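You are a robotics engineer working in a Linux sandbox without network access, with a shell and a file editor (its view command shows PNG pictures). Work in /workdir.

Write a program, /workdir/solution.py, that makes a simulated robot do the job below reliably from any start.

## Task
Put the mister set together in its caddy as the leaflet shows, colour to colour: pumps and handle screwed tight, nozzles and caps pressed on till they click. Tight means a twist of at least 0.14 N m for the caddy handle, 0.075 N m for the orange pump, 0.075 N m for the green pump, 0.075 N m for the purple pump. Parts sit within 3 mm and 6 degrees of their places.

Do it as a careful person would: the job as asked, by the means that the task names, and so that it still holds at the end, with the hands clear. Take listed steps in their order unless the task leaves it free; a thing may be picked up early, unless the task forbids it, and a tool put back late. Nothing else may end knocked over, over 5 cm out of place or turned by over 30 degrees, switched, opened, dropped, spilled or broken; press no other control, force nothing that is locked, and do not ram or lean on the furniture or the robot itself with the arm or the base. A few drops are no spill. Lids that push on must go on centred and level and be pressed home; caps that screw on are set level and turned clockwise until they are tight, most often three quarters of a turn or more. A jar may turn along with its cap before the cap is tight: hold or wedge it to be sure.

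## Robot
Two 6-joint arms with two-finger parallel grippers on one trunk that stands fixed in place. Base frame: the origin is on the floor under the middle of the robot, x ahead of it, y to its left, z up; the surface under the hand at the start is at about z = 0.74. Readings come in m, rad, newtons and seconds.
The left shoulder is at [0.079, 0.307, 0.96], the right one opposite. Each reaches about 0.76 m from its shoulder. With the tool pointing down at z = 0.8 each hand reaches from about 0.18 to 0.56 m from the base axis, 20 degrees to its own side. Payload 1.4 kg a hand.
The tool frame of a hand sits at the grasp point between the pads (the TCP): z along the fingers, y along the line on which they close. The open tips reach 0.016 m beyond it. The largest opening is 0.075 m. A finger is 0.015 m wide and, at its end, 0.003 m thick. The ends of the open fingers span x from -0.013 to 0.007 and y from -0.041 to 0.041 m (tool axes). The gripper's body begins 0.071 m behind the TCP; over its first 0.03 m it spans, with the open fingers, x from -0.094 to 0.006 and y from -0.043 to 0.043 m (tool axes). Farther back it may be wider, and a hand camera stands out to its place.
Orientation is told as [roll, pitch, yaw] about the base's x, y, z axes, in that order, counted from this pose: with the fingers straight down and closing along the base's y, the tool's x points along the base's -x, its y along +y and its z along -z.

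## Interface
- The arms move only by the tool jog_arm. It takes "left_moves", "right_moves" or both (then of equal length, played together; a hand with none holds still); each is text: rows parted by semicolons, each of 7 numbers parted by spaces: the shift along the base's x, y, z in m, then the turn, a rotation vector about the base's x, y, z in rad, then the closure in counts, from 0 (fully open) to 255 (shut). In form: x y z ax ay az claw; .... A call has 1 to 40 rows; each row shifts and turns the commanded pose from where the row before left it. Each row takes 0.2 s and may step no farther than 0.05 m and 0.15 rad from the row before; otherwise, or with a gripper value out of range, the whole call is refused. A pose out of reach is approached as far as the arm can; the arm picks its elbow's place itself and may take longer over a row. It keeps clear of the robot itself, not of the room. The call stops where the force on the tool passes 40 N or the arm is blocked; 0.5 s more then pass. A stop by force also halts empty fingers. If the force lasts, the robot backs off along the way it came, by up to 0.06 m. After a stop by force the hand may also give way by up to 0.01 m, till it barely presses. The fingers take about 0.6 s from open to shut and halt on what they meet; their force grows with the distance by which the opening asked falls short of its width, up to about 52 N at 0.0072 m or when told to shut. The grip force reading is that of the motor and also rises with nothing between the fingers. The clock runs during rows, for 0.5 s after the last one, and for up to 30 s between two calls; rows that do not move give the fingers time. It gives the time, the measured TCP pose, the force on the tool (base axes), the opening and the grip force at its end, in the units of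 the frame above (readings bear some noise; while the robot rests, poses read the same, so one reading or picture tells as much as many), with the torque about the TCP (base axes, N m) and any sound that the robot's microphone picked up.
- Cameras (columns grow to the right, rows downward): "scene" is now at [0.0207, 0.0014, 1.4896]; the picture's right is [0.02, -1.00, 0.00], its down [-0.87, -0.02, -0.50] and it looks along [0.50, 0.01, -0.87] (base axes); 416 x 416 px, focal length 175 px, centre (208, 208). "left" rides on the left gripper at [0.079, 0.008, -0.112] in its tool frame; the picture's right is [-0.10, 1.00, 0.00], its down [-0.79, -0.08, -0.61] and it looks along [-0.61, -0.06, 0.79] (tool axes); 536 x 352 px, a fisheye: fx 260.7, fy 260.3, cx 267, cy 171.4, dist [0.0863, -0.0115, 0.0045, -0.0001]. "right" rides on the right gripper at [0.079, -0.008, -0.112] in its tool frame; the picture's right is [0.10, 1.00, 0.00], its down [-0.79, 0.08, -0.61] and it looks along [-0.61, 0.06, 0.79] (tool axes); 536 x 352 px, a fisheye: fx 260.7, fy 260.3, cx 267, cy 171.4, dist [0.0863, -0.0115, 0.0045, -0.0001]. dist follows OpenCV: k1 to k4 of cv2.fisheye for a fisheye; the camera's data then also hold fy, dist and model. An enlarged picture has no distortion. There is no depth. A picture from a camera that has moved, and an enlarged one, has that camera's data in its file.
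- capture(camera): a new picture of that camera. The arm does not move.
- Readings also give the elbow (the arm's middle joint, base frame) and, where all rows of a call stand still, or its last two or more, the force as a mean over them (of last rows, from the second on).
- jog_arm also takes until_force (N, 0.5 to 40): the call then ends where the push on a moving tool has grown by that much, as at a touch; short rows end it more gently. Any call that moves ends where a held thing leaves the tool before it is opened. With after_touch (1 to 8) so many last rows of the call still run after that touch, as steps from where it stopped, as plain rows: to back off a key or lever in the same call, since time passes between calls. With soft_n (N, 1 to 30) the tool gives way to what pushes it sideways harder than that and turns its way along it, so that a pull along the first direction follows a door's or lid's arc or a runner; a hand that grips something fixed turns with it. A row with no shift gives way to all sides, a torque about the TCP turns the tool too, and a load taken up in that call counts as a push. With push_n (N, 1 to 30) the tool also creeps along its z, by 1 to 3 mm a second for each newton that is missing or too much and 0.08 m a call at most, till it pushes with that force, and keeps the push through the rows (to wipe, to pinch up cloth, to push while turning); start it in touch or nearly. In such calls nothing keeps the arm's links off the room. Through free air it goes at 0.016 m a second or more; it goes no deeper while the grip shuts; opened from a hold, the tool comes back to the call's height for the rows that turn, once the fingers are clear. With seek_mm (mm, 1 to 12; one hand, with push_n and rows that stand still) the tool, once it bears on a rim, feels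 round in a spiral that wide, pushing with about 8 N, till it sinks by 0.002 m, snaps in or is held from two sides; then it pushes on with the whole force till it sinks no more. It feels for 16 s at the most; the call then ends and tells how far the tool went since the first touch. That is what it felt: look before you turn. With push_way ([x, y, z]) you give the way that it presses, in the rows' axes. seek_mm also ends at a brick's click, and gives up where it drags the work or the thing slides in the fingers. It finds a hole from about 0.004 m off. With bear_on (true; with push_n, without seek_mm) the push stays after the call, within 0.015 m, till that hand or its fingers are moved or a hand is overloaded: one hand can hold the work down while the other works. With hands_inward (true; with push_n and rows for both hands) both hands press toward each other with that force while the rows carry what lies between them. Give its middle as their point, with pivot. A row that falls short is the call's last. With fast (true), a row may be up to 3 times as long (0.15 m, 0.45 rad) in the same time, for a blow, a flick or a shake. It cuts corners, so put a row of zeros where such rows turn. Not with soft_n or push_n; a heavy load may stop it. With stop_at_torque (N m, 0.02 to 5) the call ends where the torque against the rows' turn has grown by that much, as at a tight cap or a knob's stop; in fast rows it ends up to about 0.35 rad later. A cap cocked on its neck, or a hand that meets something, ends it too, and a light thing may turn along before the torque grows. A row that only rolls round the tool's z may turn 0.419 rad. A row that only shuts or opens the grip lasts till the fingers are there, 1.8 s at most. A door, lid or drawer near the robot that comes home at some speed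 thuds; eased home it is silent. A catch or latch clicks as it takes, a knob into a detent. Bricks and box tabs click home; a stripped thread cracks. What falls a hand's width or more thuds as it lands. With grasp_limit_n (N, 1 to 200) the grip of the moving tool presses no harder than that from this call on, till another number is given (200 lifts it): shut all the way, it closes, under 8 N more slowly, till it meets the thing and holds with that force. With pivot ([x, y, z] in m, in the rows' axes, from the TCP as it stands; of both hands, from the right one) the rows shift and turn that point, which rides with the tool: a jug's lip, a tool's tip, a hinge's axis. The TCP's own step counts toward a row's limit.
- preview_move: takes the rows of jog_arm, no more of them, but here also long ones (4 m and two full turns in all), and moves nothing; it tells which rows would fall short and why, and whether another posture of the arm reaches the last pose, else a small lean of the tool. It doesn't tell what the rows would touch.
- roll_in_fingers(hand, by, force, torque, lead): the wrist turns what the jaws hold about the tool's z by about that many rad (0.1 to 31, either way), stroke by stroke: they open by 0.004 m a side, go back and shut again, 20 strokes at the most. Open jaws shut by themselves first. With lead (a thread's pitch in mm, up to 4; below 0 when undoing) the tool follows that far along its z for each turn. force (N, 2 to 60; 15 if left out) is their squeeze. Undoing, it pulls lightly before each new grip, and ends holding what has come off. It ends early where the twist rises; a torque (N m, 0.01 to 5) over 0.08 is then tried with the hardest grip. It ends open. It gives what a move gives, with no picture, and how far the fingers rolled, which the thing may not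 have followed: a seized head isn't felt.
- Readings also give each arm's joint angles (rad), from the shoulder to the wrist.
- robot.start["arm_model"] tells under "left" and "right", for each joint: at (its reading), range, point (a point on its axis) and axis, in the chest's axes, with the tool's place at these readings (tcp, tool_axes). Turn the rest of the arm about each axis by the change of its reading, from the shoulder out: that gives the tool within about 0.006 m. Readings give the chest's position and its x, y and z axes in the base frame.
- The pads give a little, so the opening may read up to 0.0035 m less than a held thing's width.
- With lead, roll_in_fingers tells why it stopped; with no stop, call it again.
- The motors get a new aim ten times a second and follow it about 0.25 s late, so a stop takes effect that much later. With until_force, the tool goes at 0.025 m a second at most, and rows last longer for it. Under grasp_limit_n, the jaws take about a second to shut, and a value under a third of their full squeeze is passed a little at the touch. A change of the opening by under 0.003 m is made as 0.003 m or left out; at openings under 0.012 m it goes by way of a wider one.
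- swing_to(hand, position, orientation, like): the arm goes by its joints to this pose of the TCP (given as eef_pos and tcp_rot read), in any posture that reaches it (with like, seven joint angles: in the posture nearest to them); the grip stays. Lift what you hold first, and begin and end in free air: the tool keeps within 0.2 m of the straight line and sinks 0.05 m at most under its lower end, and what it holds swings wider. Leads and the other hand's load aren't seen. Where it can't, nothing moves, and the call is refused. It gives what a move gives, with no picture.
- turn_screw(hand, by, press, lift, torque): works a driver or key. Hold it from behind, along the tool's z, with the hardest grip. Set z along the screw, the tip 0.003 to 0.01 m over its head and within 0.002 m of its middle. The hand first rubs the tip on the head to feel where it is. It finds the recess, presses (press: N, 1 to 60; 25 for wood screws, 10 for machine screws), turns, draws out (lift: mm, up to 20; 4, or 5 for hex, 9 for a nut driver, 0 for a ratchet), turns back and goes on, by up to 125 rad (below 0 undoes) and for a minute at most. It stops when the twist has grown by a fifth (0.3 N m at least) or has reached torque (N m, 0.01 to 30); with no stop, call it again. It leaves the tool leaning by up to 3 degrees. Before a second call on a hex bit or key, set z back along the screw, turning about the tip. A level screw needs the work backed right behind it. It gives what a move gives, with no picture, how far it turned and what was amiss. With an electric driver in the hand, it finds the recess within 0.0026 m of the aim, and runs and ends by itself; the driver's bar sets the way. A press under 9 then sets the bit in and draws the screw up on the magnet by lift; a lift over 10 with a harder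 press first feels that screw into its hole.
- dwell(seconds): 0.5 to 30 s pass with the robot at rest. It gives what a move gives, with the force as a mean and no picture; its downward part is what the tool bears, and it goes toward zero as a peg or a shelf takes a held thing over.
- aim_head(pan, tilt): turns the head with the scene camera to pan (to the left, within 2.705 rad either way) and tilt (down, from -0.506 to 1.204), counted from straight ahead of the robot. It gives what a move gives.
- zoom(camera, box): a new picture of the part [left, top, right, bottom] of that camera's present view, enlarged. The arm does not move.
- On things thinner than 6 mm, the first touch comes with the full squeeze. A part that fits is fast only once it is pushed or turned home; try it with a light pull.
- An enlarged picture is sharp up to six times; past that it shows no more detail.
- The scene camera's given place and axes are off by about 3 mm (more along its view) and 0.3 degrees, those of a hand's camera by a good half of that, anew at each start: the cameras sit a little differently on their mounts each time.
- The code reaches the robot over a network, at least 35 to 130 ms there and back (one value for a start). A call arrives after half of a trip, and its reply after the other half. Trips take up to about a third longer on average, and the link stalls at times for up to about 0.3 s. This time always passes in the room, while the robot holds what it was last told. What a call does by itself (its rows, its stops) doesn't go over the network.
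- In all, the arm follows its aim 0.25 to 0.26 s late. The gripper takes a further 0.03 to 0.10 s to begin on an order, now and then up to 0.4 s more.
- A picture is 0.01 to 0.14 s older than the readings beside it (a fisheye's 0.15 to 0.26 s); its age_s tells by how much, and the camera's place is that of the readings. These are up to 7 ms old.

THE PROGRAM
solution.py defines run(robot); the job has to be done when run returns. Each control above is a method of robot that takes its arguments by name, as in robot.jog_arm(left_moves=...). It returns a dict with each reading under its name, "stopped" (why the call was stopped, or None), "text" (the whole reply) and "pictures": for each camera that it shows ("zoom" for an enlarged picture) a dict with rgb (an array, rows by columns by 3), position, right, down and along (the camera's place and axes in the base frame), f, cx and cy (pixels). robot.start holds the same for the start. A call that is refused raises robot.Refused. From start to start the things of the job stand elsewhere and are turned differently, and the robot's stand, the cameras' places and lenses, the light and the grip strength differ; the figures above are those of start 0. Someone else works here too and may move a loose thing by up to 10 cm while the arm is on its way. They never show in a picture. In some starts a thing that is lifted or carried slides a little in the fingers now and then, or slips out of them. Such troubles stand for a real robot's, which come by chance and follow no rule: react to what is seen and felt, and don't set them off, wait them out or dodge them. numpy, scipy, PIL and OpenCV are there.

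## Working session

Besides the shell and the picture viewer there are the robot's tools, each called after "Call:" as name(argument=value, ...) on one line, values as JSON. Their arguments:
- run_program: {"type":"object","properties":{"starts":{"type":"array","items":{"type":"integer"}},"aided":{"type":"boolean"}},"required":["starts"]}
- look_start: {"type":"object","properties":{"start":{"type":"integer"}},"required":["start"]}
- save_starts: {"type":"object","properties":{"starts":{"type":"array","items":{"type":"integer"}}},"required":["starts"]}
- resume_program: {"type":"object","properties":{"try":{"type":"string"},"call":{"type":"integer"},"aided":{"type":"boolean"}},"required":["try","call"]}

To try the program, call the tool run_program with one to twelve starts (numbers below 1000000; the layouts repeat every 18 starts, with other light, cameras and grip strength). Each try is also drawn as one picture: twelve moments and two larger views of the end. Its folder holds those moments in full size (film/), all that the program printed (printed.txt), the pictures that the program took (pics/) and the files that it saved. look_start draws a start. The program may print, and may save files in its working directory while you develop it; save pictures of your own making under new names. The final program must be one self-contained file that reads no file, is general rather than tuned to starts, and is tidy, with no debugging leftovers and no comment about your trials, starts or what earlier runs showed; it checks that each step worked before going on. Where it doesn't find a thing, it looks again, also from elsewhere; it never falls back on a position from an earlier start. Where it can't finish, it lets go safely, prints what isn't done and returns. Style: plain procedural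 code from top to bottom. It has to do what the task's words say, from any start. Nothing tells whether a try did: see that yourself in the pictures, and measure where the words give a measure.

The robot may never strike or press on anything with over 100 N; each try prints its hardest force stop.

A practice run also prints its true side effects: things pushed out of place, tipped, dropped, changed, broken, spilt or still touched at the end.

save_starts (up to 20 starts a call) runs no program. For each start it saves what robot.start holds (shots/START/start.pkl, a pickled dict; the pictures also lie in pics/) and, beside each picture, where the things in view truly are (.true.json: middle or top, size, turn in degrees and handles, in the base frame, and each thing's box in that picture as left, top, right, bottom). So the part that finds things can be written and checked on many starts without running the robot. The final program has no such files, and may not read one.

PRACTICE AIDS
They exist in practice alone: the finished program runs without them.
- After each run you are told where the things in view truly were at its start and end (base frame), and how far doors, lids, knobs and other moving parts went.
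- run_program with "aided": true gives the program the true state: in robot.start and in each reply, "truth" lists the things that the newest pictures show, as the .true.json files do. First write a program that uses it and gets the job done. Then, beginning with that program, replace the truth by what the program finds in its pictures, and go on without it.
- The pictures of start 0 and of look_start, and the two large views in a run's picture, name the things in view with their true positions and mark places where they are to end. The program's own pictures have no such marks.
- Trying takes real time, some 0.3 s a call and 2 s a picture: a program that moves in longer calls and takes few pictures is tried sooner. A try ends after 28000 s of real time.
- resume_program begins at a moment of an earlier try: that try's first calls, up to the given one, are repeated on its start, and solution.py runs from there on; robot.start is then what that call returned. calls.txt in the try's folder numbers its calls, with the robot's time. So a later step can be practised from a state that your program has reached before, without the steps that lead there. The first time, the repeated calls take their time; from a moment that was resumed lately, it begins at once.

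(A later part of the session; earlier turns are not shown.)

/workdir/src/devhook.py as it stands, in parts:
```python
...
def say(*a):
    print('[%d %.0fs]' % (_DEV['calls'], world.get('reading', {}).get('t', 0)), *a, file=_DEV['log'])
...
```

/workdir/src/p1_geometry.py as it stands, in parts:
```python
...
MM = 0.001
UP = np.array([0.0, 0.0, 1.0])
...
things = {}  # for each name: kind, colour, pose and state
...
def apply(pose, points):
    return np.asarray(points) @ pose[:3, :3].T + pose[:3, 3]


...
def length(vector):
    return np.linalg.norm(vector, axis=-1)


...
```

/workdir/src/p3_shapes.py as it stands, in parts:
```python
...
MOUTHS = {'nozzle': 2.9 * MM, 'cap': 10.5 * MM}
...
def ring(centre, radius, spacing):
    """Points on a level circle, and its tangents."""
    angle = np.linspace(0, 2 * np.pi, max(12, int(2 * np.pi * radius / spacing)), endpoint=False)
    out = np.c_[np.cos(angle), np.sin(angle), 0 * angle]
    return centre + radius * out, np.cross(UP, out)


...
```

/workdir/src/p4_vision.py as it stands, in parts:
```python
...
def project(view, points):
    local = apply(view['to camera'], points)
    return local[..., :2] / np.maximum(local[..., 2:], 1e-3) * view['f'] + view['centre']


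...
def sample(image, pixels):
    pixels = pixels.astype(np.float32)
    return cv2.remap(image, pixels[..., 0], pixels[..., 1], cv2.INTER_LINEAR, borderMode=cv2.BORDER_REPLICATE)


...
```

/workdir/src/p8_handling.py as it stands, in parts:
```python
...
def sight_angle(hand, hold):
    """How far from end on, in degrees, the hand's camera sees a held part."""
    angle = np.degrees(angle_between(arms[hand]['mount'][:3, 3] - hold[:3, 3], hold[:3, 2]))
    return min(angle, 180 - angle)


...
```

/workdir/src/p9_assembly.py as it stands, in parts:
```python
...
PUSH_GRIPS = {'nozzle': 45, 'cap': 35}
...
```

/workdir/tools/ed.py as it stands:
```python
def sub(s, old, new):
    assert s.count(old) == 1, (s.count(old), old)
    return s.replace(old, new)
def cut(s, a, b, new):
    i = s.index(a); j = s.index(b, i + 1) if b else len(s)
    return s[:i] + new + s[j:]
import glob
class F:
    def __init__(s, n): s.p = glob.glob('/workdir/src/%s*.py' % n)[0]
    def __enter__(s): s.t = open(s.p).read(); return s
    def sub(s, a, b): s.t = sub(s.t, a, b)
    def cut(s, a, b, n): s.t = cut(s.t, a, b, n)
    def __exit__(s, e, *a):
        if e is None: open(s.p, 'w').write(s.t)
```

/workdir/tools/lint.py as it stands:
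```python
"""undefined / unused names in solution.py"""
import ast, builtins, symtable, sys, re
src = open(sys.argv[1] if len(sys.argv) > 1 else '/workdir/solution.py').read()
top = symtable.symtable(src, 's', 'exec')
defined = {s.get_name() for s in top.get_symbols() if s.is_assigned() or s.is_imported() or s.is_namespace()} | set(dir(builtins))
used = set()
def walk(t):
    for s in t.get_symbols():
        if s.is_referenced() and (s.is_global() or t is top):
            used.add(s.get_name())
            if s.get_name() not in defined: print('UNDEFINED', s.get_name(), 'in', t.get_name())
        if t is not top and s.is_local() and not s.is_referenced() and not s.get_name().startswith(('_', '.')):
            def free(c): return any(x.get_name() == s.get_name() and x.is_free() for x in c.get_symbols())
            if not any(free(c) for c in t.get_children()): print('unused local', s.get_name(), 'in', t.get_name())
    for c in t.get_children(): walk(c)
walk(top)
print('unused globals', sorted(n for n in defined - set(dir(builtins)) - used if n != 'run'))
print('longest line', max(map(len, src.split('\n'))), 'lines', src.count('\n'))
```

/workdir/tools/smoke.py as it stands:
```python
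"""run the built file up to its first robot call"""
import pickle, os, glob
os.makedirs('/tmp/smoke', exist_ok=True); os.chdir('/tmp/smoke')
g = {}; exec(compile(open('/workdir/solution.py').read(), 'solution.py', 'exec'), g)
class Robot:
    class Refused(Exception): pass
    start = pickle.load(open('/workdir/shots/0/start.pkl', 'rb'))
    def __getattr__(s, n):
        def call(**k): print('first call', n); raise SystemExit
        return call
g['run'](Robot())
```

```bash
cd /workdir && grep -h " plan .* nozzle" runs/04[3-5]*/dev.txt | awk '{for(i=1;i<=NF;i++) if($i=="lean") print $(i+1)}' | sort -n | uniq -c | tr '\n' ';'; echo; grep -h " plan .* cap" runs/04[3-5]*/dev.txt | awk '{for(i=1;i<=NF;i++) if($i=="lean") print $(i+1)}' | sort -n | uniq -c | tr '\n' ';'; echo; cat exp/drop.py; cat tools/build.py; cat src/devhook.py
```

```text
      2 -53;      4 -50;      2 -45;     15 -40;     21 -30;      8 -20;      3 -10;
      2 -55;      4 -50;      9 -40;     15 -30;      7 -20;      8 -10;
_follow0, _travel0 = follow, travel
_DROPS = dict(kinds=['funnel', 'nozzle', 'cap', 'handle'], done=[])
def travel(hand, goal, margin=0.025, pace=1.0, anyway=False):
    global follow
    name = arms[hand]['load']
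    if name and things[name]['kind'] in _DROPS['kinds'] and name not in _DROPS['done'] and not things[name].get('aside'):
        _DROPS['done'].append(name)
        def dropping(hand, path, pace):
            corners = np.vstack([arms[hand]['q'], path])
            fine = np.vstack([np.linspace(a, b, 20, endpoint=False) for a, b in zip(corners, corners[1:])])
            s = np.r_[0, np.cumsum(length(np.diff(tool_at(hand, fine)[:, :3, 3], axis=0)))]
            k = max(2, int(np.searchsorted(s, s[-1] * np.random.default_rng(_DEV['calls']).uniform(.15, .6))))
            _follow0(hand, fine[1:k], pace)
            say('DROPPING', name, things[name]['pose'][:3, 3] * 1000, things[name]['pose'][:3, 2])
            arms[hand]['claw'] = int(255 * (1 - (arms[hand]['width'] + 0.006) / FULL_OPENING))
            _follow0(hand, fine[k:k + 2], pace); rest(hand, 3)
            arms[hand]['lost'] = True
            raise Trouble('test drop')
        follow = dropping
    try:
        return _travel0(hand, goal, margin, pace, anyway)
    finally:
        follow = _follow0
_put_in1, _COUNT = put_in, {}
def put_in(name):
    _COUNT[name] = _COUNT.get(name, 0) + 1
    if _COUNT[name] > 5 and PARTS[name][0] in ('funnel', 'nozzle', 'cap') and not holder():
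        say('GIVING UP', name); print('GIVING UP', name)
        if name in things: things['lost ' + name] = things[name]
        things[name] = new_thing(PARTS[name][0], place_of(name), PARTS[name][1]); count_as_set(name)
    _put_in1(name)
def experiment(robot):
    _DEV['max troubles'] = 30
    _final_run(robot)
import sys, glob
src = ''.join(open(f).read() for f in sorted(glob.glob('/workdir/src/p[0-9]*.py')))
if len(sys.argv) > 1:
    src += ('_final_run = run\n' if '\ndef run(' in src else '') + open('/workdir/src/devhook.py').read() + '\n' + ''.join(open(f).read() for f in sys.argv[1:])
src = src.rstrip() + '\n'
import re, collections
dup = [n for n, c in collections.Counter(re.findall(r'^def (\w+)', src, re.M)).items() if c > 1 and n not in ('look', 'fit', 'run', 'overview', 'find_part', 'find_block', 'put_in', 'recover', 'get_ready')]
if dup: print('DUPLICATE', dup)
compile(src, 'solution.py', 'exec')
open('/workdir/solution.py', 'w').write(src)

# ================= dev hooks (never in the final file)
import pickle as _pickle, time as _time, os as _os, traceback as _tb
np.set_printoptions(linewidth=200, suppress=True, precision=2)
_DEV = dict(calls=0, views=0, fits=0, log=open('dev.txt', 'w', buffering=1), reuse=None)
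def say(*a):
    print('[%d %.0fs]' % (_DEV['calls'], world.get('reading', {}).get('t', 0)), *a, file=_DEV['log'])
class _Counting:
    def __init__(s, robot): s.r = robot; s.start = robot.start; s.Refused = robot.Refused
    def __getattr__(s, name):
        def call(**k):
            _DEV['calls'] += 1
            r = getattr(s.r, name)(**k)
            extra = [l for l in r.get('text', '').split('\n') if l and not l.startswith(('left_', 'right_', 'chest', 'head', 't:', 'taken', 'truth', 'stops so far')) and 'joints allow' not in l and 'times; it has' not in l]
            if extra: say('  ROBOT', name, extra)
            if 'truth' in r: _DEV.setdefault('truth', {}).update({t['name']: t for t in r['truth']})
            return r
        return call
_look0, _fit0, _overview0, _find_part0, _find_block0 = look, fit, overview, find_part, find_block
def _keep(view):
    _DEV['views'] += 1; view['n'] = _DEV['views']
    _os.makedirs('v', exist_ok=True)
    _pickle.dump(dict(view={k: v for k, v in view.items() if k not in ('shades', 'smooth', 'blurred', 'tints', 'draw')}, arms=arms, things=things, table=world['table'], truth=_DEV.get('truth', {}),
                      world={k: v for k, v in world.items() if k not in ('robot', 'lens', 'reading', 'sightings', 'ways', 'trouble')}), open('v/%03d.pkl' % view['n'], 'wb'))
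    cv2.imwrite('v/%03d.jpg' % view['n'], view['rgb'][..., ::-1])
    return view
def look(camera, point, radius): return _keep(_look0(camera, point, radius))
def overview(): return _keep(_overview0())
def _draw(view, pieces, pose, share, others):
    im = view.setdefault('draw', np.clip(view['rgb'][..., ::-1] * 1.15, 0, 255).astype(np.uint8))
    P, T = visible_lines(view, pieces, pose, others)
    if len(P):
        for u in project(view, apply(pose, P)): cv2.circle(im, (int(round(u[0])), int(round(u[1]))), 1, (0, 255, 255) if share > .6 else (0, 0, 255), -1)
    cv2.imwrite('v/%03d.jpg' % view['n'], im)
    return len(P)
def fit(view, pieces, pose, frame, spread, reach, others=(), *more):
    out = _fit0(view, pieces, pose, frame, spread, reach, others, *more)
    if not _DEV.get('quiet'):
        n = _draw(view, pieces, out[0], out[1], others)
        d = six_of(inverse(frame) @ out[0] @ inverse(pose) @ frame)
        say('  fit v%d' % view['n'], view['camera'][0], '+'.join(p[0] for p in pieces), '%.2f n%d' % (out[1], n), (d[:3] * 1000).round(1), np.degrees(d[3:]).round(1))
    return out
def find_part(view, name, poses):
    _DEV['quiet'] = True; out = _find_part0(view, name, poses); _DEV['quiet'] = False
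    if out[0] > .55: _draw(view, [(PARTS[name][0], np.eye(4))], out[1], out[0], others_than(name))
    if out[0] > .3: say('   try v%d' % view['n'], name, '%.2f' % out[0])
    return out
def find_block(view, kind, spots, yaws):
    _DEV['quiet'] = True; out = _find_block0(view, kind, spots, yaws); _DEV['quiet'] = False
    return out
def checkpoint(name):
    _pickle.dump(dict(world={k: v for k, v in world.items() if k not in ('robot', 'trouble')}, arms=arms, things=things, calls=_DEV['calls'], views=_DEV['views'], truth=_DEV.get('truth', {})), open('cp_%s.pkl' % name, 'wb'))
    say('CHECKPOINT', name, 'call', _DEV['calls'])
def restore(robot, path):
    d = _pickle.load(open('/workdir/runs/' + path, 'rb'))
    for store, key in ((world, 'world'), (arms, 'arms'), (things, 'things')): store.clear(); store.update(d[key])
    world['robot'] = robot; _DEV['calls'] = d['calls']; _DEV['views'] = d['views']; _DEV['truth'] = d['truth']
def run(robot):
    t0 = _time.process_time()
    try:
        experiment(_Counting(robot))
    except Exception:
        say(_tb.format_exc()); print(_tb.format_exc()[-600:])
    say('END cpu %.0f' % (_time.process_time() - t0))
    checkpoint('end')
```

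```bash
cd /workdir && cat src/p3_shapes.py src/p6_planning.py
```

```text
# ---------------------------------------------------------------- shapes

# Round parts, in mm: the profile as (height, radius), the rims that show as lines, the heights of the coloured
# stretch, and the tilts (degrees) at which the part can rest on the table, the usual one first.
SHAPES = {
    'bottle': dict(profile=[(0, 16.3), (1.7, 17.8), (63.5, 17.8), (68.4, 16.2), (72, 12), (72, 8.6), (81, 8.6), (83.7, 7.6)],
                   rims=[(83.7, 6.5)], coloured=(2, 68), tilts=(0, 90)),
    'cap': dict(profile=[(0, 13.45), (25.35, 13.45), (27.85, 12.55)], rims=[(0, 10.5)], coloured=(0, 28), tilts=(0, 90, 180)),
    'nozzle': dict(profile=[(0, 6.93), (12.85, 6.93), (13.45, 6.75)], rims=[], coloured=(0, 14), tilts=(0, 90, 180)),
    'pump': dict(profile=[(1, 1.5), (35.6, 1.5), (42.8, 3.9), (56, 3.9), (56, 13.45), (69.4, 13.45), (71, 13),
                          (71, 10.2), (78.4, 10.2), (78.4, 1.75), (86.9, 1.75)], rims=[], coloured=(56, 71), tilts=(90,)),
    'funnel': dict(profile=[(0, 3), (2, 4), (10.3, 4), (30.9, 18), (41, 18)], rims=[(41, 17)], coloured=(20, 41), tilts=(64, 180, 0)),
    'handle': dict(profile=[(0, 3), (2.3, 3), (2.3, 13), (3.3, 13), (10.2, 8.55), (15.3, 8.55), (15.3, 3.95), (119.2, 3.95),
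                            (119.2, 8.6), (124.8, 14), (141.6, 14), (143.8, 12.8)], rims=[], coloured=(122.5, 143.5),
                   tilts=(0, 89.5, 180)),
}
for _shape in SHAPES.values():
    _shape.update(profile=np.array(_shape['profile']) * MM, rims=np.array(_shape['rims']).reshape(-1, 2) * MM,
                  coloured=np.array(_shape['coloured']) * MM, tilts=np.radians(_shape['tilts']))
    _shape['height'], _shape['radius'] = _shape['profile'].max(0)
# The radius of the opening in the foot of those parts whose outline does not tell one end from the other.
MOUTHS = {'nozzle': 2.9 * MM, 'cap': 10.5 * MM}

# Other things are sets of boxes, each with its middle and its half size.
BLOCKS = {kind: np.array(boxes).reshape(-1, 2, 3) * MM for kind, boxes in {
    'caddy': [(0, 0, 13, 76, 76, 13), (0, 0, 33, 3, 3, 7.5)],
    'rack': [(0, 0, 4, 40, 115, 4), (0, 0, 66, 23, 115, 4), (0, -109.5, 35, 23, 5.5, 27), (0, 109.5, 35, 23, 5.5, 27)],
    'leaflet': [(40, 0, 152, 40, 210, 152)]}.items()}
CADDY_HALF, CADDY_TOP = 76 * MM, 26 * MM
SOCKETS = {'orange': (39 * MM, 39 * MM), 'green': (39 * MM, -39 * MM), 'purple': (-39 * MM, -39 * MM)}
FUNNEL_HOLE = (-39 * MM, 39 * MM)
RING_RADIUS, RING_TOP, HOLE_RADIUS = 25.4 * MM, CADDY_TOP + 0.6 * MM, 4.9 * MM
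DISC_RADIUS, DISC_TOP = 14 * MM, CADDY_TOP + 2.4 * MM
RACK_PLATE, RACK_HOLES, FUNNEL_IN_RACK = 8 * MM, np.array([-78, -26, 26, 78]) * MM, 53 * MM
LEAFLET_LEAN = 0.5
LEAFLET_COLUMNS, LEAFLET_ROWS = np.array([-201, -67, 67, 201]) * MM, np.array([0, 96, 185, 273]) * MM
CORNERS = np.array(list(itertools.product((-1, 1), repeat=3)))

FINGER_TIP = 16 * MM
# A finger's section at heights above the grasp point: its back and front along the tool's x, and its thickness.
FINGER = np.array([(-16, -12, 4, 3), (0, -26, 5, 5), (12, -38, 5, 7), (48, -85, 6, 20), (66, -90, 6, 26)]) * MM


def new_thing(kind, pose, colour=None, boxes=None):
    """A loose thing, with the middle and the radius of a ball that holds it."""
    boxes = BLOCKS.get(kind, boxes)
    if boxes is None:
        middle, extent = UP * SHAPES[kind]['height'] / 2, np.hypot(SHAPES[kind]['height'] / 2, SHAPES[kind]['radius'])
    else:
        low, high = (boxes[:, 0] - boxes[:, 1]).min(0), (boxes[:, 0] + boxes[:, 1]).max(0)
        middle, extent = (low + high) / 2, length(high - low) / 2
    return dict(kind=kind, pose=pose, colour=colour, boxes=boxes, middle=middle, extent=extent, state='loose')


def middle_of(thing):
    return apply(thing['pose'], thing['middle'])


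def coloured_axis(kind, pose, count=1):
    """Points along the axis of a part's coloured stretch."""
    return apply(pose, np.outer(np.linspace(*SHAPES[kind]['coloured'], 2 * count + 1)[1::2], UP))


def others_than(*names):
    return [thing for name, thing in things.items() if name not in names]


def distance_to(thing, points):
    """Roughly the distance from points to a thing; below zero inside it."""
    local = apply(inverse(thing['pose']), points)
    if thing['boxes'] is not None:
        out = np.abs(local[..., None, :] - thing['boxes'][:, 0]) - thing['boxes'][:, 1]
        return (length(np.maximum(out, 0)) + np.minimum(out.max(-1), 0)).min(-1)
    profile = SHAPES[thing['kind']]['profile']
    z, r = local[..., 2], length(local[..., :2])
    best = np.full(z.shape, np.inf)
    for (z0, r0), (z1, r1) in zip(profile, profile[1:]):
        if z1 > z0:
            across, along = r - np.interp(z, [z0, z1], [r0, r1]), np.maximum(z0 - z, z - z1)
            best = np.minimum(best, np.where(along > 0, np.hypot(np.maximum(across, 0), along), across))
    return best


def behind_fingers(eye, points, width):
    """Which points the fingers hide, or nearly hide, from an eye; all in the tool's frame."""
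    heights = np.arange(-FINGER_TIP - MM, 66 * MM, 1.5 * MM)
    share = (-heights - eye[2]) / np.maximum(points[:, 2:] - eye[2], 1e-6)
    x, y = (eye[i] + share * (points[:, i:i + 1] - eye[i]) for i in (0, 1))
    back, front, thick = (np.interp(heights, FINGER[:, 0], FINGER[:, i]) for i in (1, 2, 3))
    out = np.abs(y) - width / 2
    return ((share < 1) & (x > back - MM) & (x < front + MM) & (out > -0.8 * MM) & (out < thick + 2 * MM)).any(1)


def ring(centre, radius, spacing):
    """Points on a level circle, and its tangents."""
    angle = np.linspace(0, 2 * np.pi, max(12, int(2 * np.pi * radius / spacing)), endpoint=False)
    out = np.c_[np.cos(angle), np.sin(angle), 0 * angle]
    return centre + radius * out, np.cross(UP, out)


def stroke(a, b, spacing):
    """Points on a straight stretch, and its tangents."""
    count = max(1, int(length(b - a) / spacing))
    return a + (np.arange(count)[:, None] + 0.5) / count * (b - a), np.tile(unit(b - a), (count, 1))


def block_lines(kind, spacing):
    """The lines by which a block is known."""
    if kind == 'leaflet':
        lines = [stroke(np.array([0, y, 0.01]), np.array([0, y, LEAFLET_ROWS[-1]]), 3 * spacing) for y in LEAFLET_COLUMNS]
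        return lines + [stroke(np.array([0, -0.2, z]), np.array([0, 0.2, z]), 3 * spacing) for z in LEAFLET_ROWS]
    if kind == 'rack':
        edges = [(a, b) for a, b in itertools.combinations(CORNERS, 2) if (a != b).sum() == 1 and max(a[2], b[2]) > 0]
        lines = [stroke(middle + a * half, middle + b * half, 2 * spacing) for middle, half in BLOCKS[kind][:2] for a, b in edges]
        return lines + [ring([0, y, 70 * MM], 5 * MM, spacing) for y in RACK_HOLES]
    side = np.array([[CADDY_HALF, -0.8 * CADDY_HALF, CADDY_TOP], [CADDY_HALF, 0.8 * CADDY_HALF, CADDY_TOP]])
    lines = [stroke(*apply(turn(UP * quarter * np.pi / 2), side), 2 * spacing) for quarter in range(4)]
    lines += [ring([*place, RING_TOP], RING_RADIUS, spacing) for place in SOCKETS.values()]
    return lines + [ring([*FUNNEL_HOLE, CADDY_TOP], HOLE_RADIUS, spacing), ring(UP * DISC_TOP, DISC_RADIUS, spacing)]


def outline(kind, eye, spacing):
    """Points and tangents of the lines that a thing shows to an eye, all in the thing's own frame."""
    if kind in BLOCKS:
        return [np.vstack(column) for column in zip(*block_lines(kind, spacing))]
    profile = SHAPES[kind]['profile']
    lines = [ring(UP * z, r, spacing) for z, r in SHAPES[kind]['rims']]
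    closed = np.vstack([[0, 0], profile, [profile[-1, 0], 0]])
    for before, (z, r), after in zip(closed, closed[1:], closed[2:]):
        points, tangents = ring(UP * z, r, spacing)
        sight = eye - points
        facing = [(sight * (np.cross(tangents, UP) * dz - UP * dr)).sum(1) > 0 for dz, dr in ((z, r) - before, after - (z, r))]
        keep = facing[0] != facing[1]
        lines.append((points[keep], tangents[keep]))
    for (z0, r0), (z1, r1) in zip(profile, profile[1:]):
        if z1 - z0 > 1.5 * MM:
            cosine = (r0 + (r1 - r0) / (z1 - z0) * (eye[2] - z0)) / max(length(eye[:2]), 1e-6)
            for side in (-1, 1) if abs(cosine) < 1 else ():
                out = level(heading(eye) + side * np.arccos(cosine))
                lines.append(stroke(out * r0 + UP * z0, out * r1 + UP * z1, spacing * (3 if z1 - z0 > 0.08 else 1)))
    return [np.vstack(column) for column in zip(*lines)]


# ---------------------------------------------------------------- keeping clear of things

# The robot's plate, its arms' bases and its camera pole, as rounded boxes: low corner, high corner, rounding.
ROBOT_BODY = [((-0.2, -0.43, 0.79), (0.16, 0.43, 0.851), 0.01), ((0, 0, 0), (0, 0, 1.5), 0.04),
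              ((0.06, 0.3, 0.8), (0.074, 0.3, 0.96), 0.056), ((0.06, -0.3, 0.8), (0.074, -0.3, 0.96), 0.056)]


def hand_balls(width):
    """The gripper and its camera as balls (x, y, z, radius) in the tool's frame."""
    balls = []
    for height in np.array([-14.5, -10, -5, 1, 8, 16, 25, 35, 46, 57]) * MM:
        back, front, thick = (np.interp(height, FINGER[:, 0], FINGER[:, i]) for i in (1, 2, 3))
        for x in np.linspace(back + thick / 2, front - thick / 2, int((front - back) / max(thick, 5 * MM)) + 2):
            balls += [(x, side * (width + thick) / 2, -height, thick / 2) for side in (-1, 1)]
    balls += [(x, y, -0.079, 0.015) for x in np.linspace(-0.082, -0.006, 5) for y in np.linspace(-0.032, 0.032, 4)]
    balls += [(-0.045, 0, -height, 0.032) for height in (0.11, 0.135, 0.16, 0.185)]
    balls += [(x, 0.1 * x * side, -0.124, 0.007) for x in np.linspace(0, 0.065, 6) for side in (-1, 1)]
    balls += [(0.085, side * 0.008, -0.122, 0.017) for side in (-1, 1)]
    balls = np.array(balls)
    balls[:, 3] += 0.03 * (FINGER_TIP - balls[:, 2])
    return balls


def load_balls(kind, hold):
    """A held part as small balls in the tool's frame."""
    profile = SHAPES[kind]['profile']
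    marks = np.vstack([np.linspace(a, b, int(length(b - a) / 0.008) + 2) for a, b in zip(profile, profile[1:])])
    points = np.vstack([ring(UP * z, r, 1.0)[0][::1 if r > 0.005 else 3] for z, r in marks])
    return np.c_[apply(hold, points), np.zeros(len(points))]


def clearance(hand, q, balls, skip=(), floor=0.0, reach_out=0.06):
    """For each set of motor angles, the least gap from the arm and the balls to the things and to a floor at the table.

    Gaps wider than reach_out do not matter.
    """
    arm = arms[hand]
    q = np.atleast_2d(q)
    tools, (_, joints, axes) = tool_at(hand, q), chain(arm, q)
    outward = unit(joints[:, 4] - joints[:, 5] - ((joints[:, 4] - joints[:, 5]) * axes[:, 5]).sum(1)[:, None] * axes[:, 5])
    links = [joints[:, 4] + 0.028 * outward] + [joints[:, 3] + s * (joints[:, 2] - joints[:, 3]) for s in (0, 0.2, 0.4)]
    centres = np.concatenate([balls[:, :3] @ tools[:, :3, :3].transpose(0, 2, 1) + tools[:, None, :3, 3], np.stack(links, 1)], 1)
    radii = np.broadcast_to(np.r_[balls[:, 3], np.full(len(links), 0.042)], centres.shape[:2])
    gaps = np.minimum(centres[..., 2] - radii - world['table'] - floor, reach_out)
    for low, high, radius in ROBOT_BODY:
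        near = centres[..., 0] - radii < high[0] + radius + 0.02
        outside = length(np.maximum(np.maximum(low - centres[near], centres[near] - high), 0)) - radius - radii[near]
        gaps[near] = np.minimum(gaps[near], 3 * outside)
    span = (length(centres - tools[:, None, :3, 3]) + radii).max(1)
    for name, thing in things.items():
        if name not in skip and name != arm['load']:
            reach = thing['extent'] + reach_out
            near = np.zeros(gaps.shape, bool)
            some = length(tools[:, :3, 3] - middle_of(thing)) < span + reach
            near[some] = length(centres[some] - middle_of(thing)) - radii[some] < reach
            gaps[near] = np.minimum(gaps[near], distance_to(thing, centres[near]) - radii[near])
    return gaps.min(1)


def balls_now(hand):
    arm = arms[hand]
    balls = hand_balls(arm['width'])
    return np.vstack([balls, load_balls(things[arm['load']]['kind'], arm['hold'])]) if arm['load'] else balls


def raised(hand, q):
    """Motor angles above some others, with how much higher they are: straight up, or with the shoulder drawn back."""
    limits, heights = arms[hand]['range'], np.array([0.05, 0.1])
    straight, room = motor_angles(hand, np.array([shift(UP * height) @ tool_at(hand, q) for height in heights]))
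    options = [(height, above) for height, above, spare in zip(heights, straight, room) if spare > 0.03 and np.abs(above - q).max() < 0.7]
    low, high = np.minimum(limits[:, 0] + 0.05, q), np.maximum(limits[:, 1] - 0.05, q)
    return options + [(0.4 * angle, np.clip(q + angle * np.array([0, -1, 0, 1, 0, 0]), low, high))
                      for angle in (0, 0.08, 0.18, 0.3, 0.45, 0.65)]


def travel(hand, goal, margin=0.025, pace=1.0, anyway=False):
    """Go to motor angles by the lowest of some arched ways that stays high and keeps a margin from everything."""
    start, balls = arms[hand]['q'], balls_now(hand)
    arms[hand]['goal'] = tool_at(hand, goal)
    ends = clearance(hand, [start, goal], balls)
    cruise = world['table'] + (0.095 if 'handle' in things else 0.16)
    best = (-np.inf, -np.inf, None)
    for first, last in sorted(itertools.product(raised(hand, start), raised(hand, goal)), key=lambda pair: pair[0][0] + pair[1][0]):
        corners = [start, first[1], last[1], goal]
        path = np.vstack([np.linspace(a, b, int(np.abs(b - a).max() / 0.05) + 2) for a, b in zip(corners, corners[1:])])
        tools = tool_at(hand, path)
        gone, to_go = (length(tools[:, :3, 3] - tools[end, :3, 3]) for end in (0, -1))
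        lowest = (tools[:, 2, :3] @ balls[:, :3].T).min(1) + tools[:, 2, 3]
        height = (lowest - np.minimum(cruise, np.minimum(lowest[0] + 0.4 * gone, lowest[-1] + 0.4 * to_go))).min()
        spare = (clearance(hand, path, balls) - np.minimum(margin, np.minimum(ends[0] + 0.15 * gone, ends[1] + 0.15 * to_go))).min()
        best = max(best, (min(spare, -0.002), min(height, -0.008), corners[1:]), key=lambda way: way[:2])
        if best[:2] == (-0.002, -0.008):
            break
    if best[0] < -0.6 * margin and not anyway:
        raise Trouble('no clear way for the %s arm' % hand)
    return follow(hand, best[2], pace)


def park(hand):
    """Fold an arm out to its side, clear of the other arm and of the scene camera's view."""
    aside = heading(world['facing'][:, 0]) * (1 if hand == 'left' else -1)
    parked = np.array([-1.4 - max(aside, 0), 0.0, 1.6, 1.42, np.pi / 2, 0.0])
    if np.abs(parked - arms[hand]['q']).max() > 0.1:
        travel(hand, parked, 0.04, anyway=True)


def take_turn(hand):
    park(HANDS[1 - HANDS.index(hand)])


def viewpoint(hand, point, yaw, tilt, distance, lean=0.0):
    """The tool pose whose camera sees a point at a distance, just clear of the fingertips."""
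    pose = turn(level(yaw) * lean) @ tool_pose([0, 0, 0], yaw, tilt)
    camera = pose @ arms[hand]['mount']
    return shift(point - apply(camera, unit(np.array([0, -0.33, 1])) * distance)) @ pose


def azimuth_from(hand, point):
    return heading(point - arms[hand]['point'][0])


def viewpoints(hand, point, distances, margin):
    """Motor angles from which a hand's camera sees a point, and where the camera then is."""
    poses = np.array([viewpoint(hand, point, azimuth_from(hand, point) + yaw, tilt, distance, lean) for yaw, tilt, distance, lean in
                      itertools.product(np.linspace(-1.5, 1.5, 7), (-0.25, 0, 0.25, 0.5), distances, (-0.4, 0, 0.4))])
    options, room = motor_angles(hand, poses)
    usable = (room > 0.1) & (clearance(hand, options, hand_balls(FULL_OPENING)) > margin)
    return options[usable], (poses[usable] @ arms[hand]['mount'])[:, :3, 3]


def look_from(hand, q, point, radius):
    take_turn(hand)
    open_to(hand, FULL_OPENING)
    travel(hand, q, 0.04)
    rest(hand)
    return look(hand, point, radius)


def sight_caddy(hand, count):
    """Look at the caddy from postures that differ as much as they can, and calibrate on what is seen."""
    top = apply(things['caddy']['pose'], UP * CADDY_TOP)
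    options, eyes = viewpoints(hand, top, (0.24, 0.3), 0.045)
    taken, reach, good = [np.zeros(6)], 0.035, 0
    while good < count and len(taken) <= min(len(options), good + 4):
        novelty = length((options[:, None] - np.array(taken)) * [1, 1, 1, 1, 1.5, 0.5]).min(1)
        taken.append(options[np.argmax(novelty * unit(eyes - top)[:, 2] ** (100 * reach))])
        view = look_from(hand, taken[-1], top, 0.11 + reach)
        pose, share, covariance = fit_caddy(view, reach)
        if share > 0.7:
            note_sighting(hand, view, pose, covariance)
            calibrate()
            good, reach = good + 1, max(reach * 0.6, 0.008)
    if good < min(count - 2, len(options)):
        raise Trouble('the %s camera does not find the caddy' % hand)
```

```bash
cd /workdir && python3 - <<'E'
import sys; sys.path.insert(0,'tools')
from ed import F
with F('p7') as f:
    f.sub("""    inner, outer = (sample(view['shades'], project(view, apply(pose, ring(UP * end, MOUTHS[kind] + off, 1)[0]))[None])[0]
                    for off in (-1.1 * MM, 1.1 * MM))
    say('   mouth %.3f' % np.median(length(inner - outer)), np.sort(length(inner - outer)))
    return np.median(length(inner - outer)) > 0.1""",
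"""    inner, outer = (sample(view['shades'], project(view, apply(pose, ring(UP * end, MOUTHS[kind] + off, 1)[0]))[None])[0, :, 3]
                    for off in (-1.1 * MM, 1.1 * MM))
    say('   mouth %.3f' % np.median(outer - inner))
    return np.median(outer - inner) > 0.15""")
    f.sub('''"""Whether a picture shows an opening in a part's end at a height along its axis."""''','''"""Whether a picture shows a dark opening in a part's end at a height along its axis."""''')
with F('p8') as f:
    f.sub("""    if things[name].get('aside') or askew or sight_angle(hand, hold) < 17:""",
"""    too_steep = kind in PUSH_GRIPS and not -0.2 < np.arctan2(-hold[0, 2], -hold[2, 2]) < 1
    if things[name].get('aside') or askew or too_steep or sight_angle(hand, hold) < 17:""")
E
grep -n "def with_shades" -A14 src/p4_vision.py; for r in 043_start64 044_start89 045_start91; do echo == $r; grep -n "TROUBLE\|left the tool\|thud\|heard" runs/$r/dev.txt | grep -v snap | head -8 | cut -c1-220; done; ls -la --time-style=full-iso runs/045_start*/dev.txt runs/045_start90/v/001.jpg | awk '{print $7,$9}'
```

```text
38:def with_shades(view):
39-    """Add a smoothed picture, its logarithmic hue and brightness, whose steps count alike in light and shade, and its white.
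40-
41-    The brightest quarter is taken for the white of the table, unless it is unlike that of the camera's first picture.
42-    """
43-    view['smooth'] = cv2.GaussianBlur(view['rgb'].astype(np.float32), (0, 0), 0.9)
44-    shades = np.log(view['smooth'] + 12)
45-    grey = shades.mean(2, keepdims=True)
46-    view['shades'], view['blurred'] = np.dstack([2.5 * (shades - grey), grey]), {}
47-    some = view['smooth'][::4, ::4].reshape(-1, 3)
48-    white = np.log(np.median(some[some.sum(1) >= np.percentile(some.sum(1), 75)], axis=0) + 4)
49-    first = world['whites'].setdefault(view['camera'], white)
50-    view['white'] = white if np.ptp(white - first) < 0.05 and np.mean(white - first) > -0.25 else first
51-    return view
52-
== 043_start64
335:[395 724s] TROUBLE the green pump is not where it was ['attempt', 'put_in', 'put_in', 'pick', 'grasp', 'hover_at', 'refit_resting']
370:[425 770s] TROUBLE the seat of the orange pump is not where it was ['attempt', 'put_in', 'put_in', 'set_on_seat', 'check_both']
418:[445 801s] TROUBLE the seat of the orange pump is not where it was ['attempt', 'put_in', 'put_in', 'set_on_seat', 'enter', 'check_both']
481:[467 837s] TROUBLE the orange pump is held up on its way down ['attempt', 'put_in', 'put_in', 'set_on_seat', 'enter', '<genexpr>', 'go_to']
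511:[484 862s] TROUBLE the seat of the orange pump is not where it was ['attempt', 'put_in', 'put_in', 'set_on_seat', 'check_both']
567:[501 888s] TROUBLE the seat of the orange pump is not where it was ['attempt', 'put_in', 'put_in', 'set_on_seat', 'check_both']
627:[532 943s]   ROBOT jog_arm ['heard: thud, thud']
632:[535 946s] TROUBLE the orange pump is not on its seat ['attempt', 'put_in', 'put_in', 'set_on_seat', 'leave_on_seat', 'inspect']
== 044_start89
126:[152 278s]   ROBOT jog_arm ['stopped in row 6 (left hand): the held thing left the tool; the commanded pose is now the measured one']
127:[153 281s] TROUBLE the left arm stopped: stopped in row 6 (left hand): the held thing left the tool; the commanded pose is now the measured one ['attempt', 'put_in', 'put_in', 'set_on_seat', 'travel', 'follow', 'send
256:[298 532s]   ROBOT jog_arm ['heard: thud', 'stopped in row 6 (left hand): the held thing left the tool; the commanded pose is now the measured one']
257:[299 536s] TROUBLE the left arm stopped: stopped in row 6 (left hand): the held thing left the tool; the commanded pose is now the measured one ['attempt', 'put_in', 'put_in', 'set_on_seat', 'travel', 'follow', 'send
281:[323 580s] TROUBLE the green pump is not where it was ['attempt', 'put_in', 'put_in', 'pick', 'grasp', 'hover_at', 'refit_resting']
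395:[485 903s] TROUBLE neither hand can get the orange pump to its place ['attempt', 'put_in', 'put_in', 'pick', 'grasp', 'hover_at', 'plan_pick']
497:[659 1247s] TROUBLE neither hand can get the orange pump to its place ['attempt', 'put_in', 'put_in', 'pick', 'grasp', 'hover_at', 'plan_pick']
515:[673 1257s] TROUBLE neither hand can get the orange pump to its place ['attempt', 'put_in', 'put_in', 'pick', 'grasp', 'hover_at', 'plan_pick']
== 045_start91
251:[260 456s]   ROBOT jog_arm ['heard: thud, thud']
253:[263 460s] TROUBLE the purple pump is not where it was ['attempt', 'put_in', 'put_in', 'put_down', 'refit_resting']
429:[573 1070s] TROUBLE the purple pump is not to be seen ['attempt', 'put_in', 'put_in']
459:[620 1146s] TROUBLE the purple pump is not to be seen ['attempt', 'put_in', 'put_in']
489:[667 1222s] TROUBLE the purple pump is not to be seen ['attempt', 'put_in', 'put_in']
519:[714 1298s] TROUBLE the purple pump is not to be seen ['attempt', 'put_in', 'put_in']
549:[761 1375s] TROUBLE the purple pump is not to be seen ['attempt', 'put_in', 'put_in']
579:[808 1451s] TROUBLE the purple pump is not to be seen ['attempt', 'put_in', 'put_in']
05:07:08.788347555 runs/045_start101/dev.txt
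05:26:06.549384358 runs/045_start102/dev.txt
05:26:20.120944272 runs/045_start104/dev.txt
05:26:45.312660930 runs/045_start90/dev.txt
04:59:17.290399136 runs/045_start90/v/001.jpg
05:18:16.467685613 runs/045_start91/dev.txt
05:26:51.306833942 runs/045_start92/dev.txt
05:27:30.195747581 runs/045_start93/dev.txt
05:21:41.110174484 runs/045_start94/dev.txt
05:26:59.103372640 runs/045_start95/dev.txt
05:27:27.472513423 runs/045_start97/dev.txt
```

```bash
cd /workdir && python3 tools/build.py exp/log.py exp/full.py && python3 tools/lint.py | grep -v "unused local"; OMP_NUM_THREADS=1 python3 tools/smoke.py 2>&1 | tail -5; cat exp/log.py exp/full.py; cat tools/log.sh
```

```text
unused globals ['restore']
longest line 224 lines 2538
first call jog_arm
def true_of(n): return _DEV.get('truth', {}).get({'funnel': 'refill funnel', 'handle': 'caddy handle', 'caddy': 'bamboo caddy'}.get(n, n))
_put_in0 = put_in
def put_in(name):
    if is_set(name): return
    checkpoint('%s_%d' % (name.replace(' ', '_'), _DEV['calls']))
    _put_in0(name)
    t, c = true_of(name), true_of('caddy')
    say('DONE', name, t and c and ((np.array(t['centre']) - c['centre']) * 1000, t['tilt'], c['centre'], c['yaw']), 'cpu %.0f' % _time.process_time())
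_recover0 = recover
def recover():
    _DEV['troubles'] = _DEV.get('troubles', 0) + 1
    if _DEV['troubles'] > _DEV.get('max troubles', 8): raise RuntimeError('too many troubles')
    _recover0()
_get_ready0 = get_ready
def get_ready():
    _get_ready0(); checkpoint('ready')
def experiment(robot):
    _DEV['max troubles'] = 8
    _final_run(robot)
#!/bin/bash
# short log of a run: log.sh RUN [from call] [to call]
awk -F'[][ ]' -v a=${2:-0} -v b=${3:-99999} '/^\[/{c=$2} c>=a && c<=b' /workdir/runs/$1/dev.txt | grep -v "${SKIP:-fit v\|try v\|plunge to\|CHECKPOINT\|  block \|  found \|   press }" | cut -c1-${W:-200}
```

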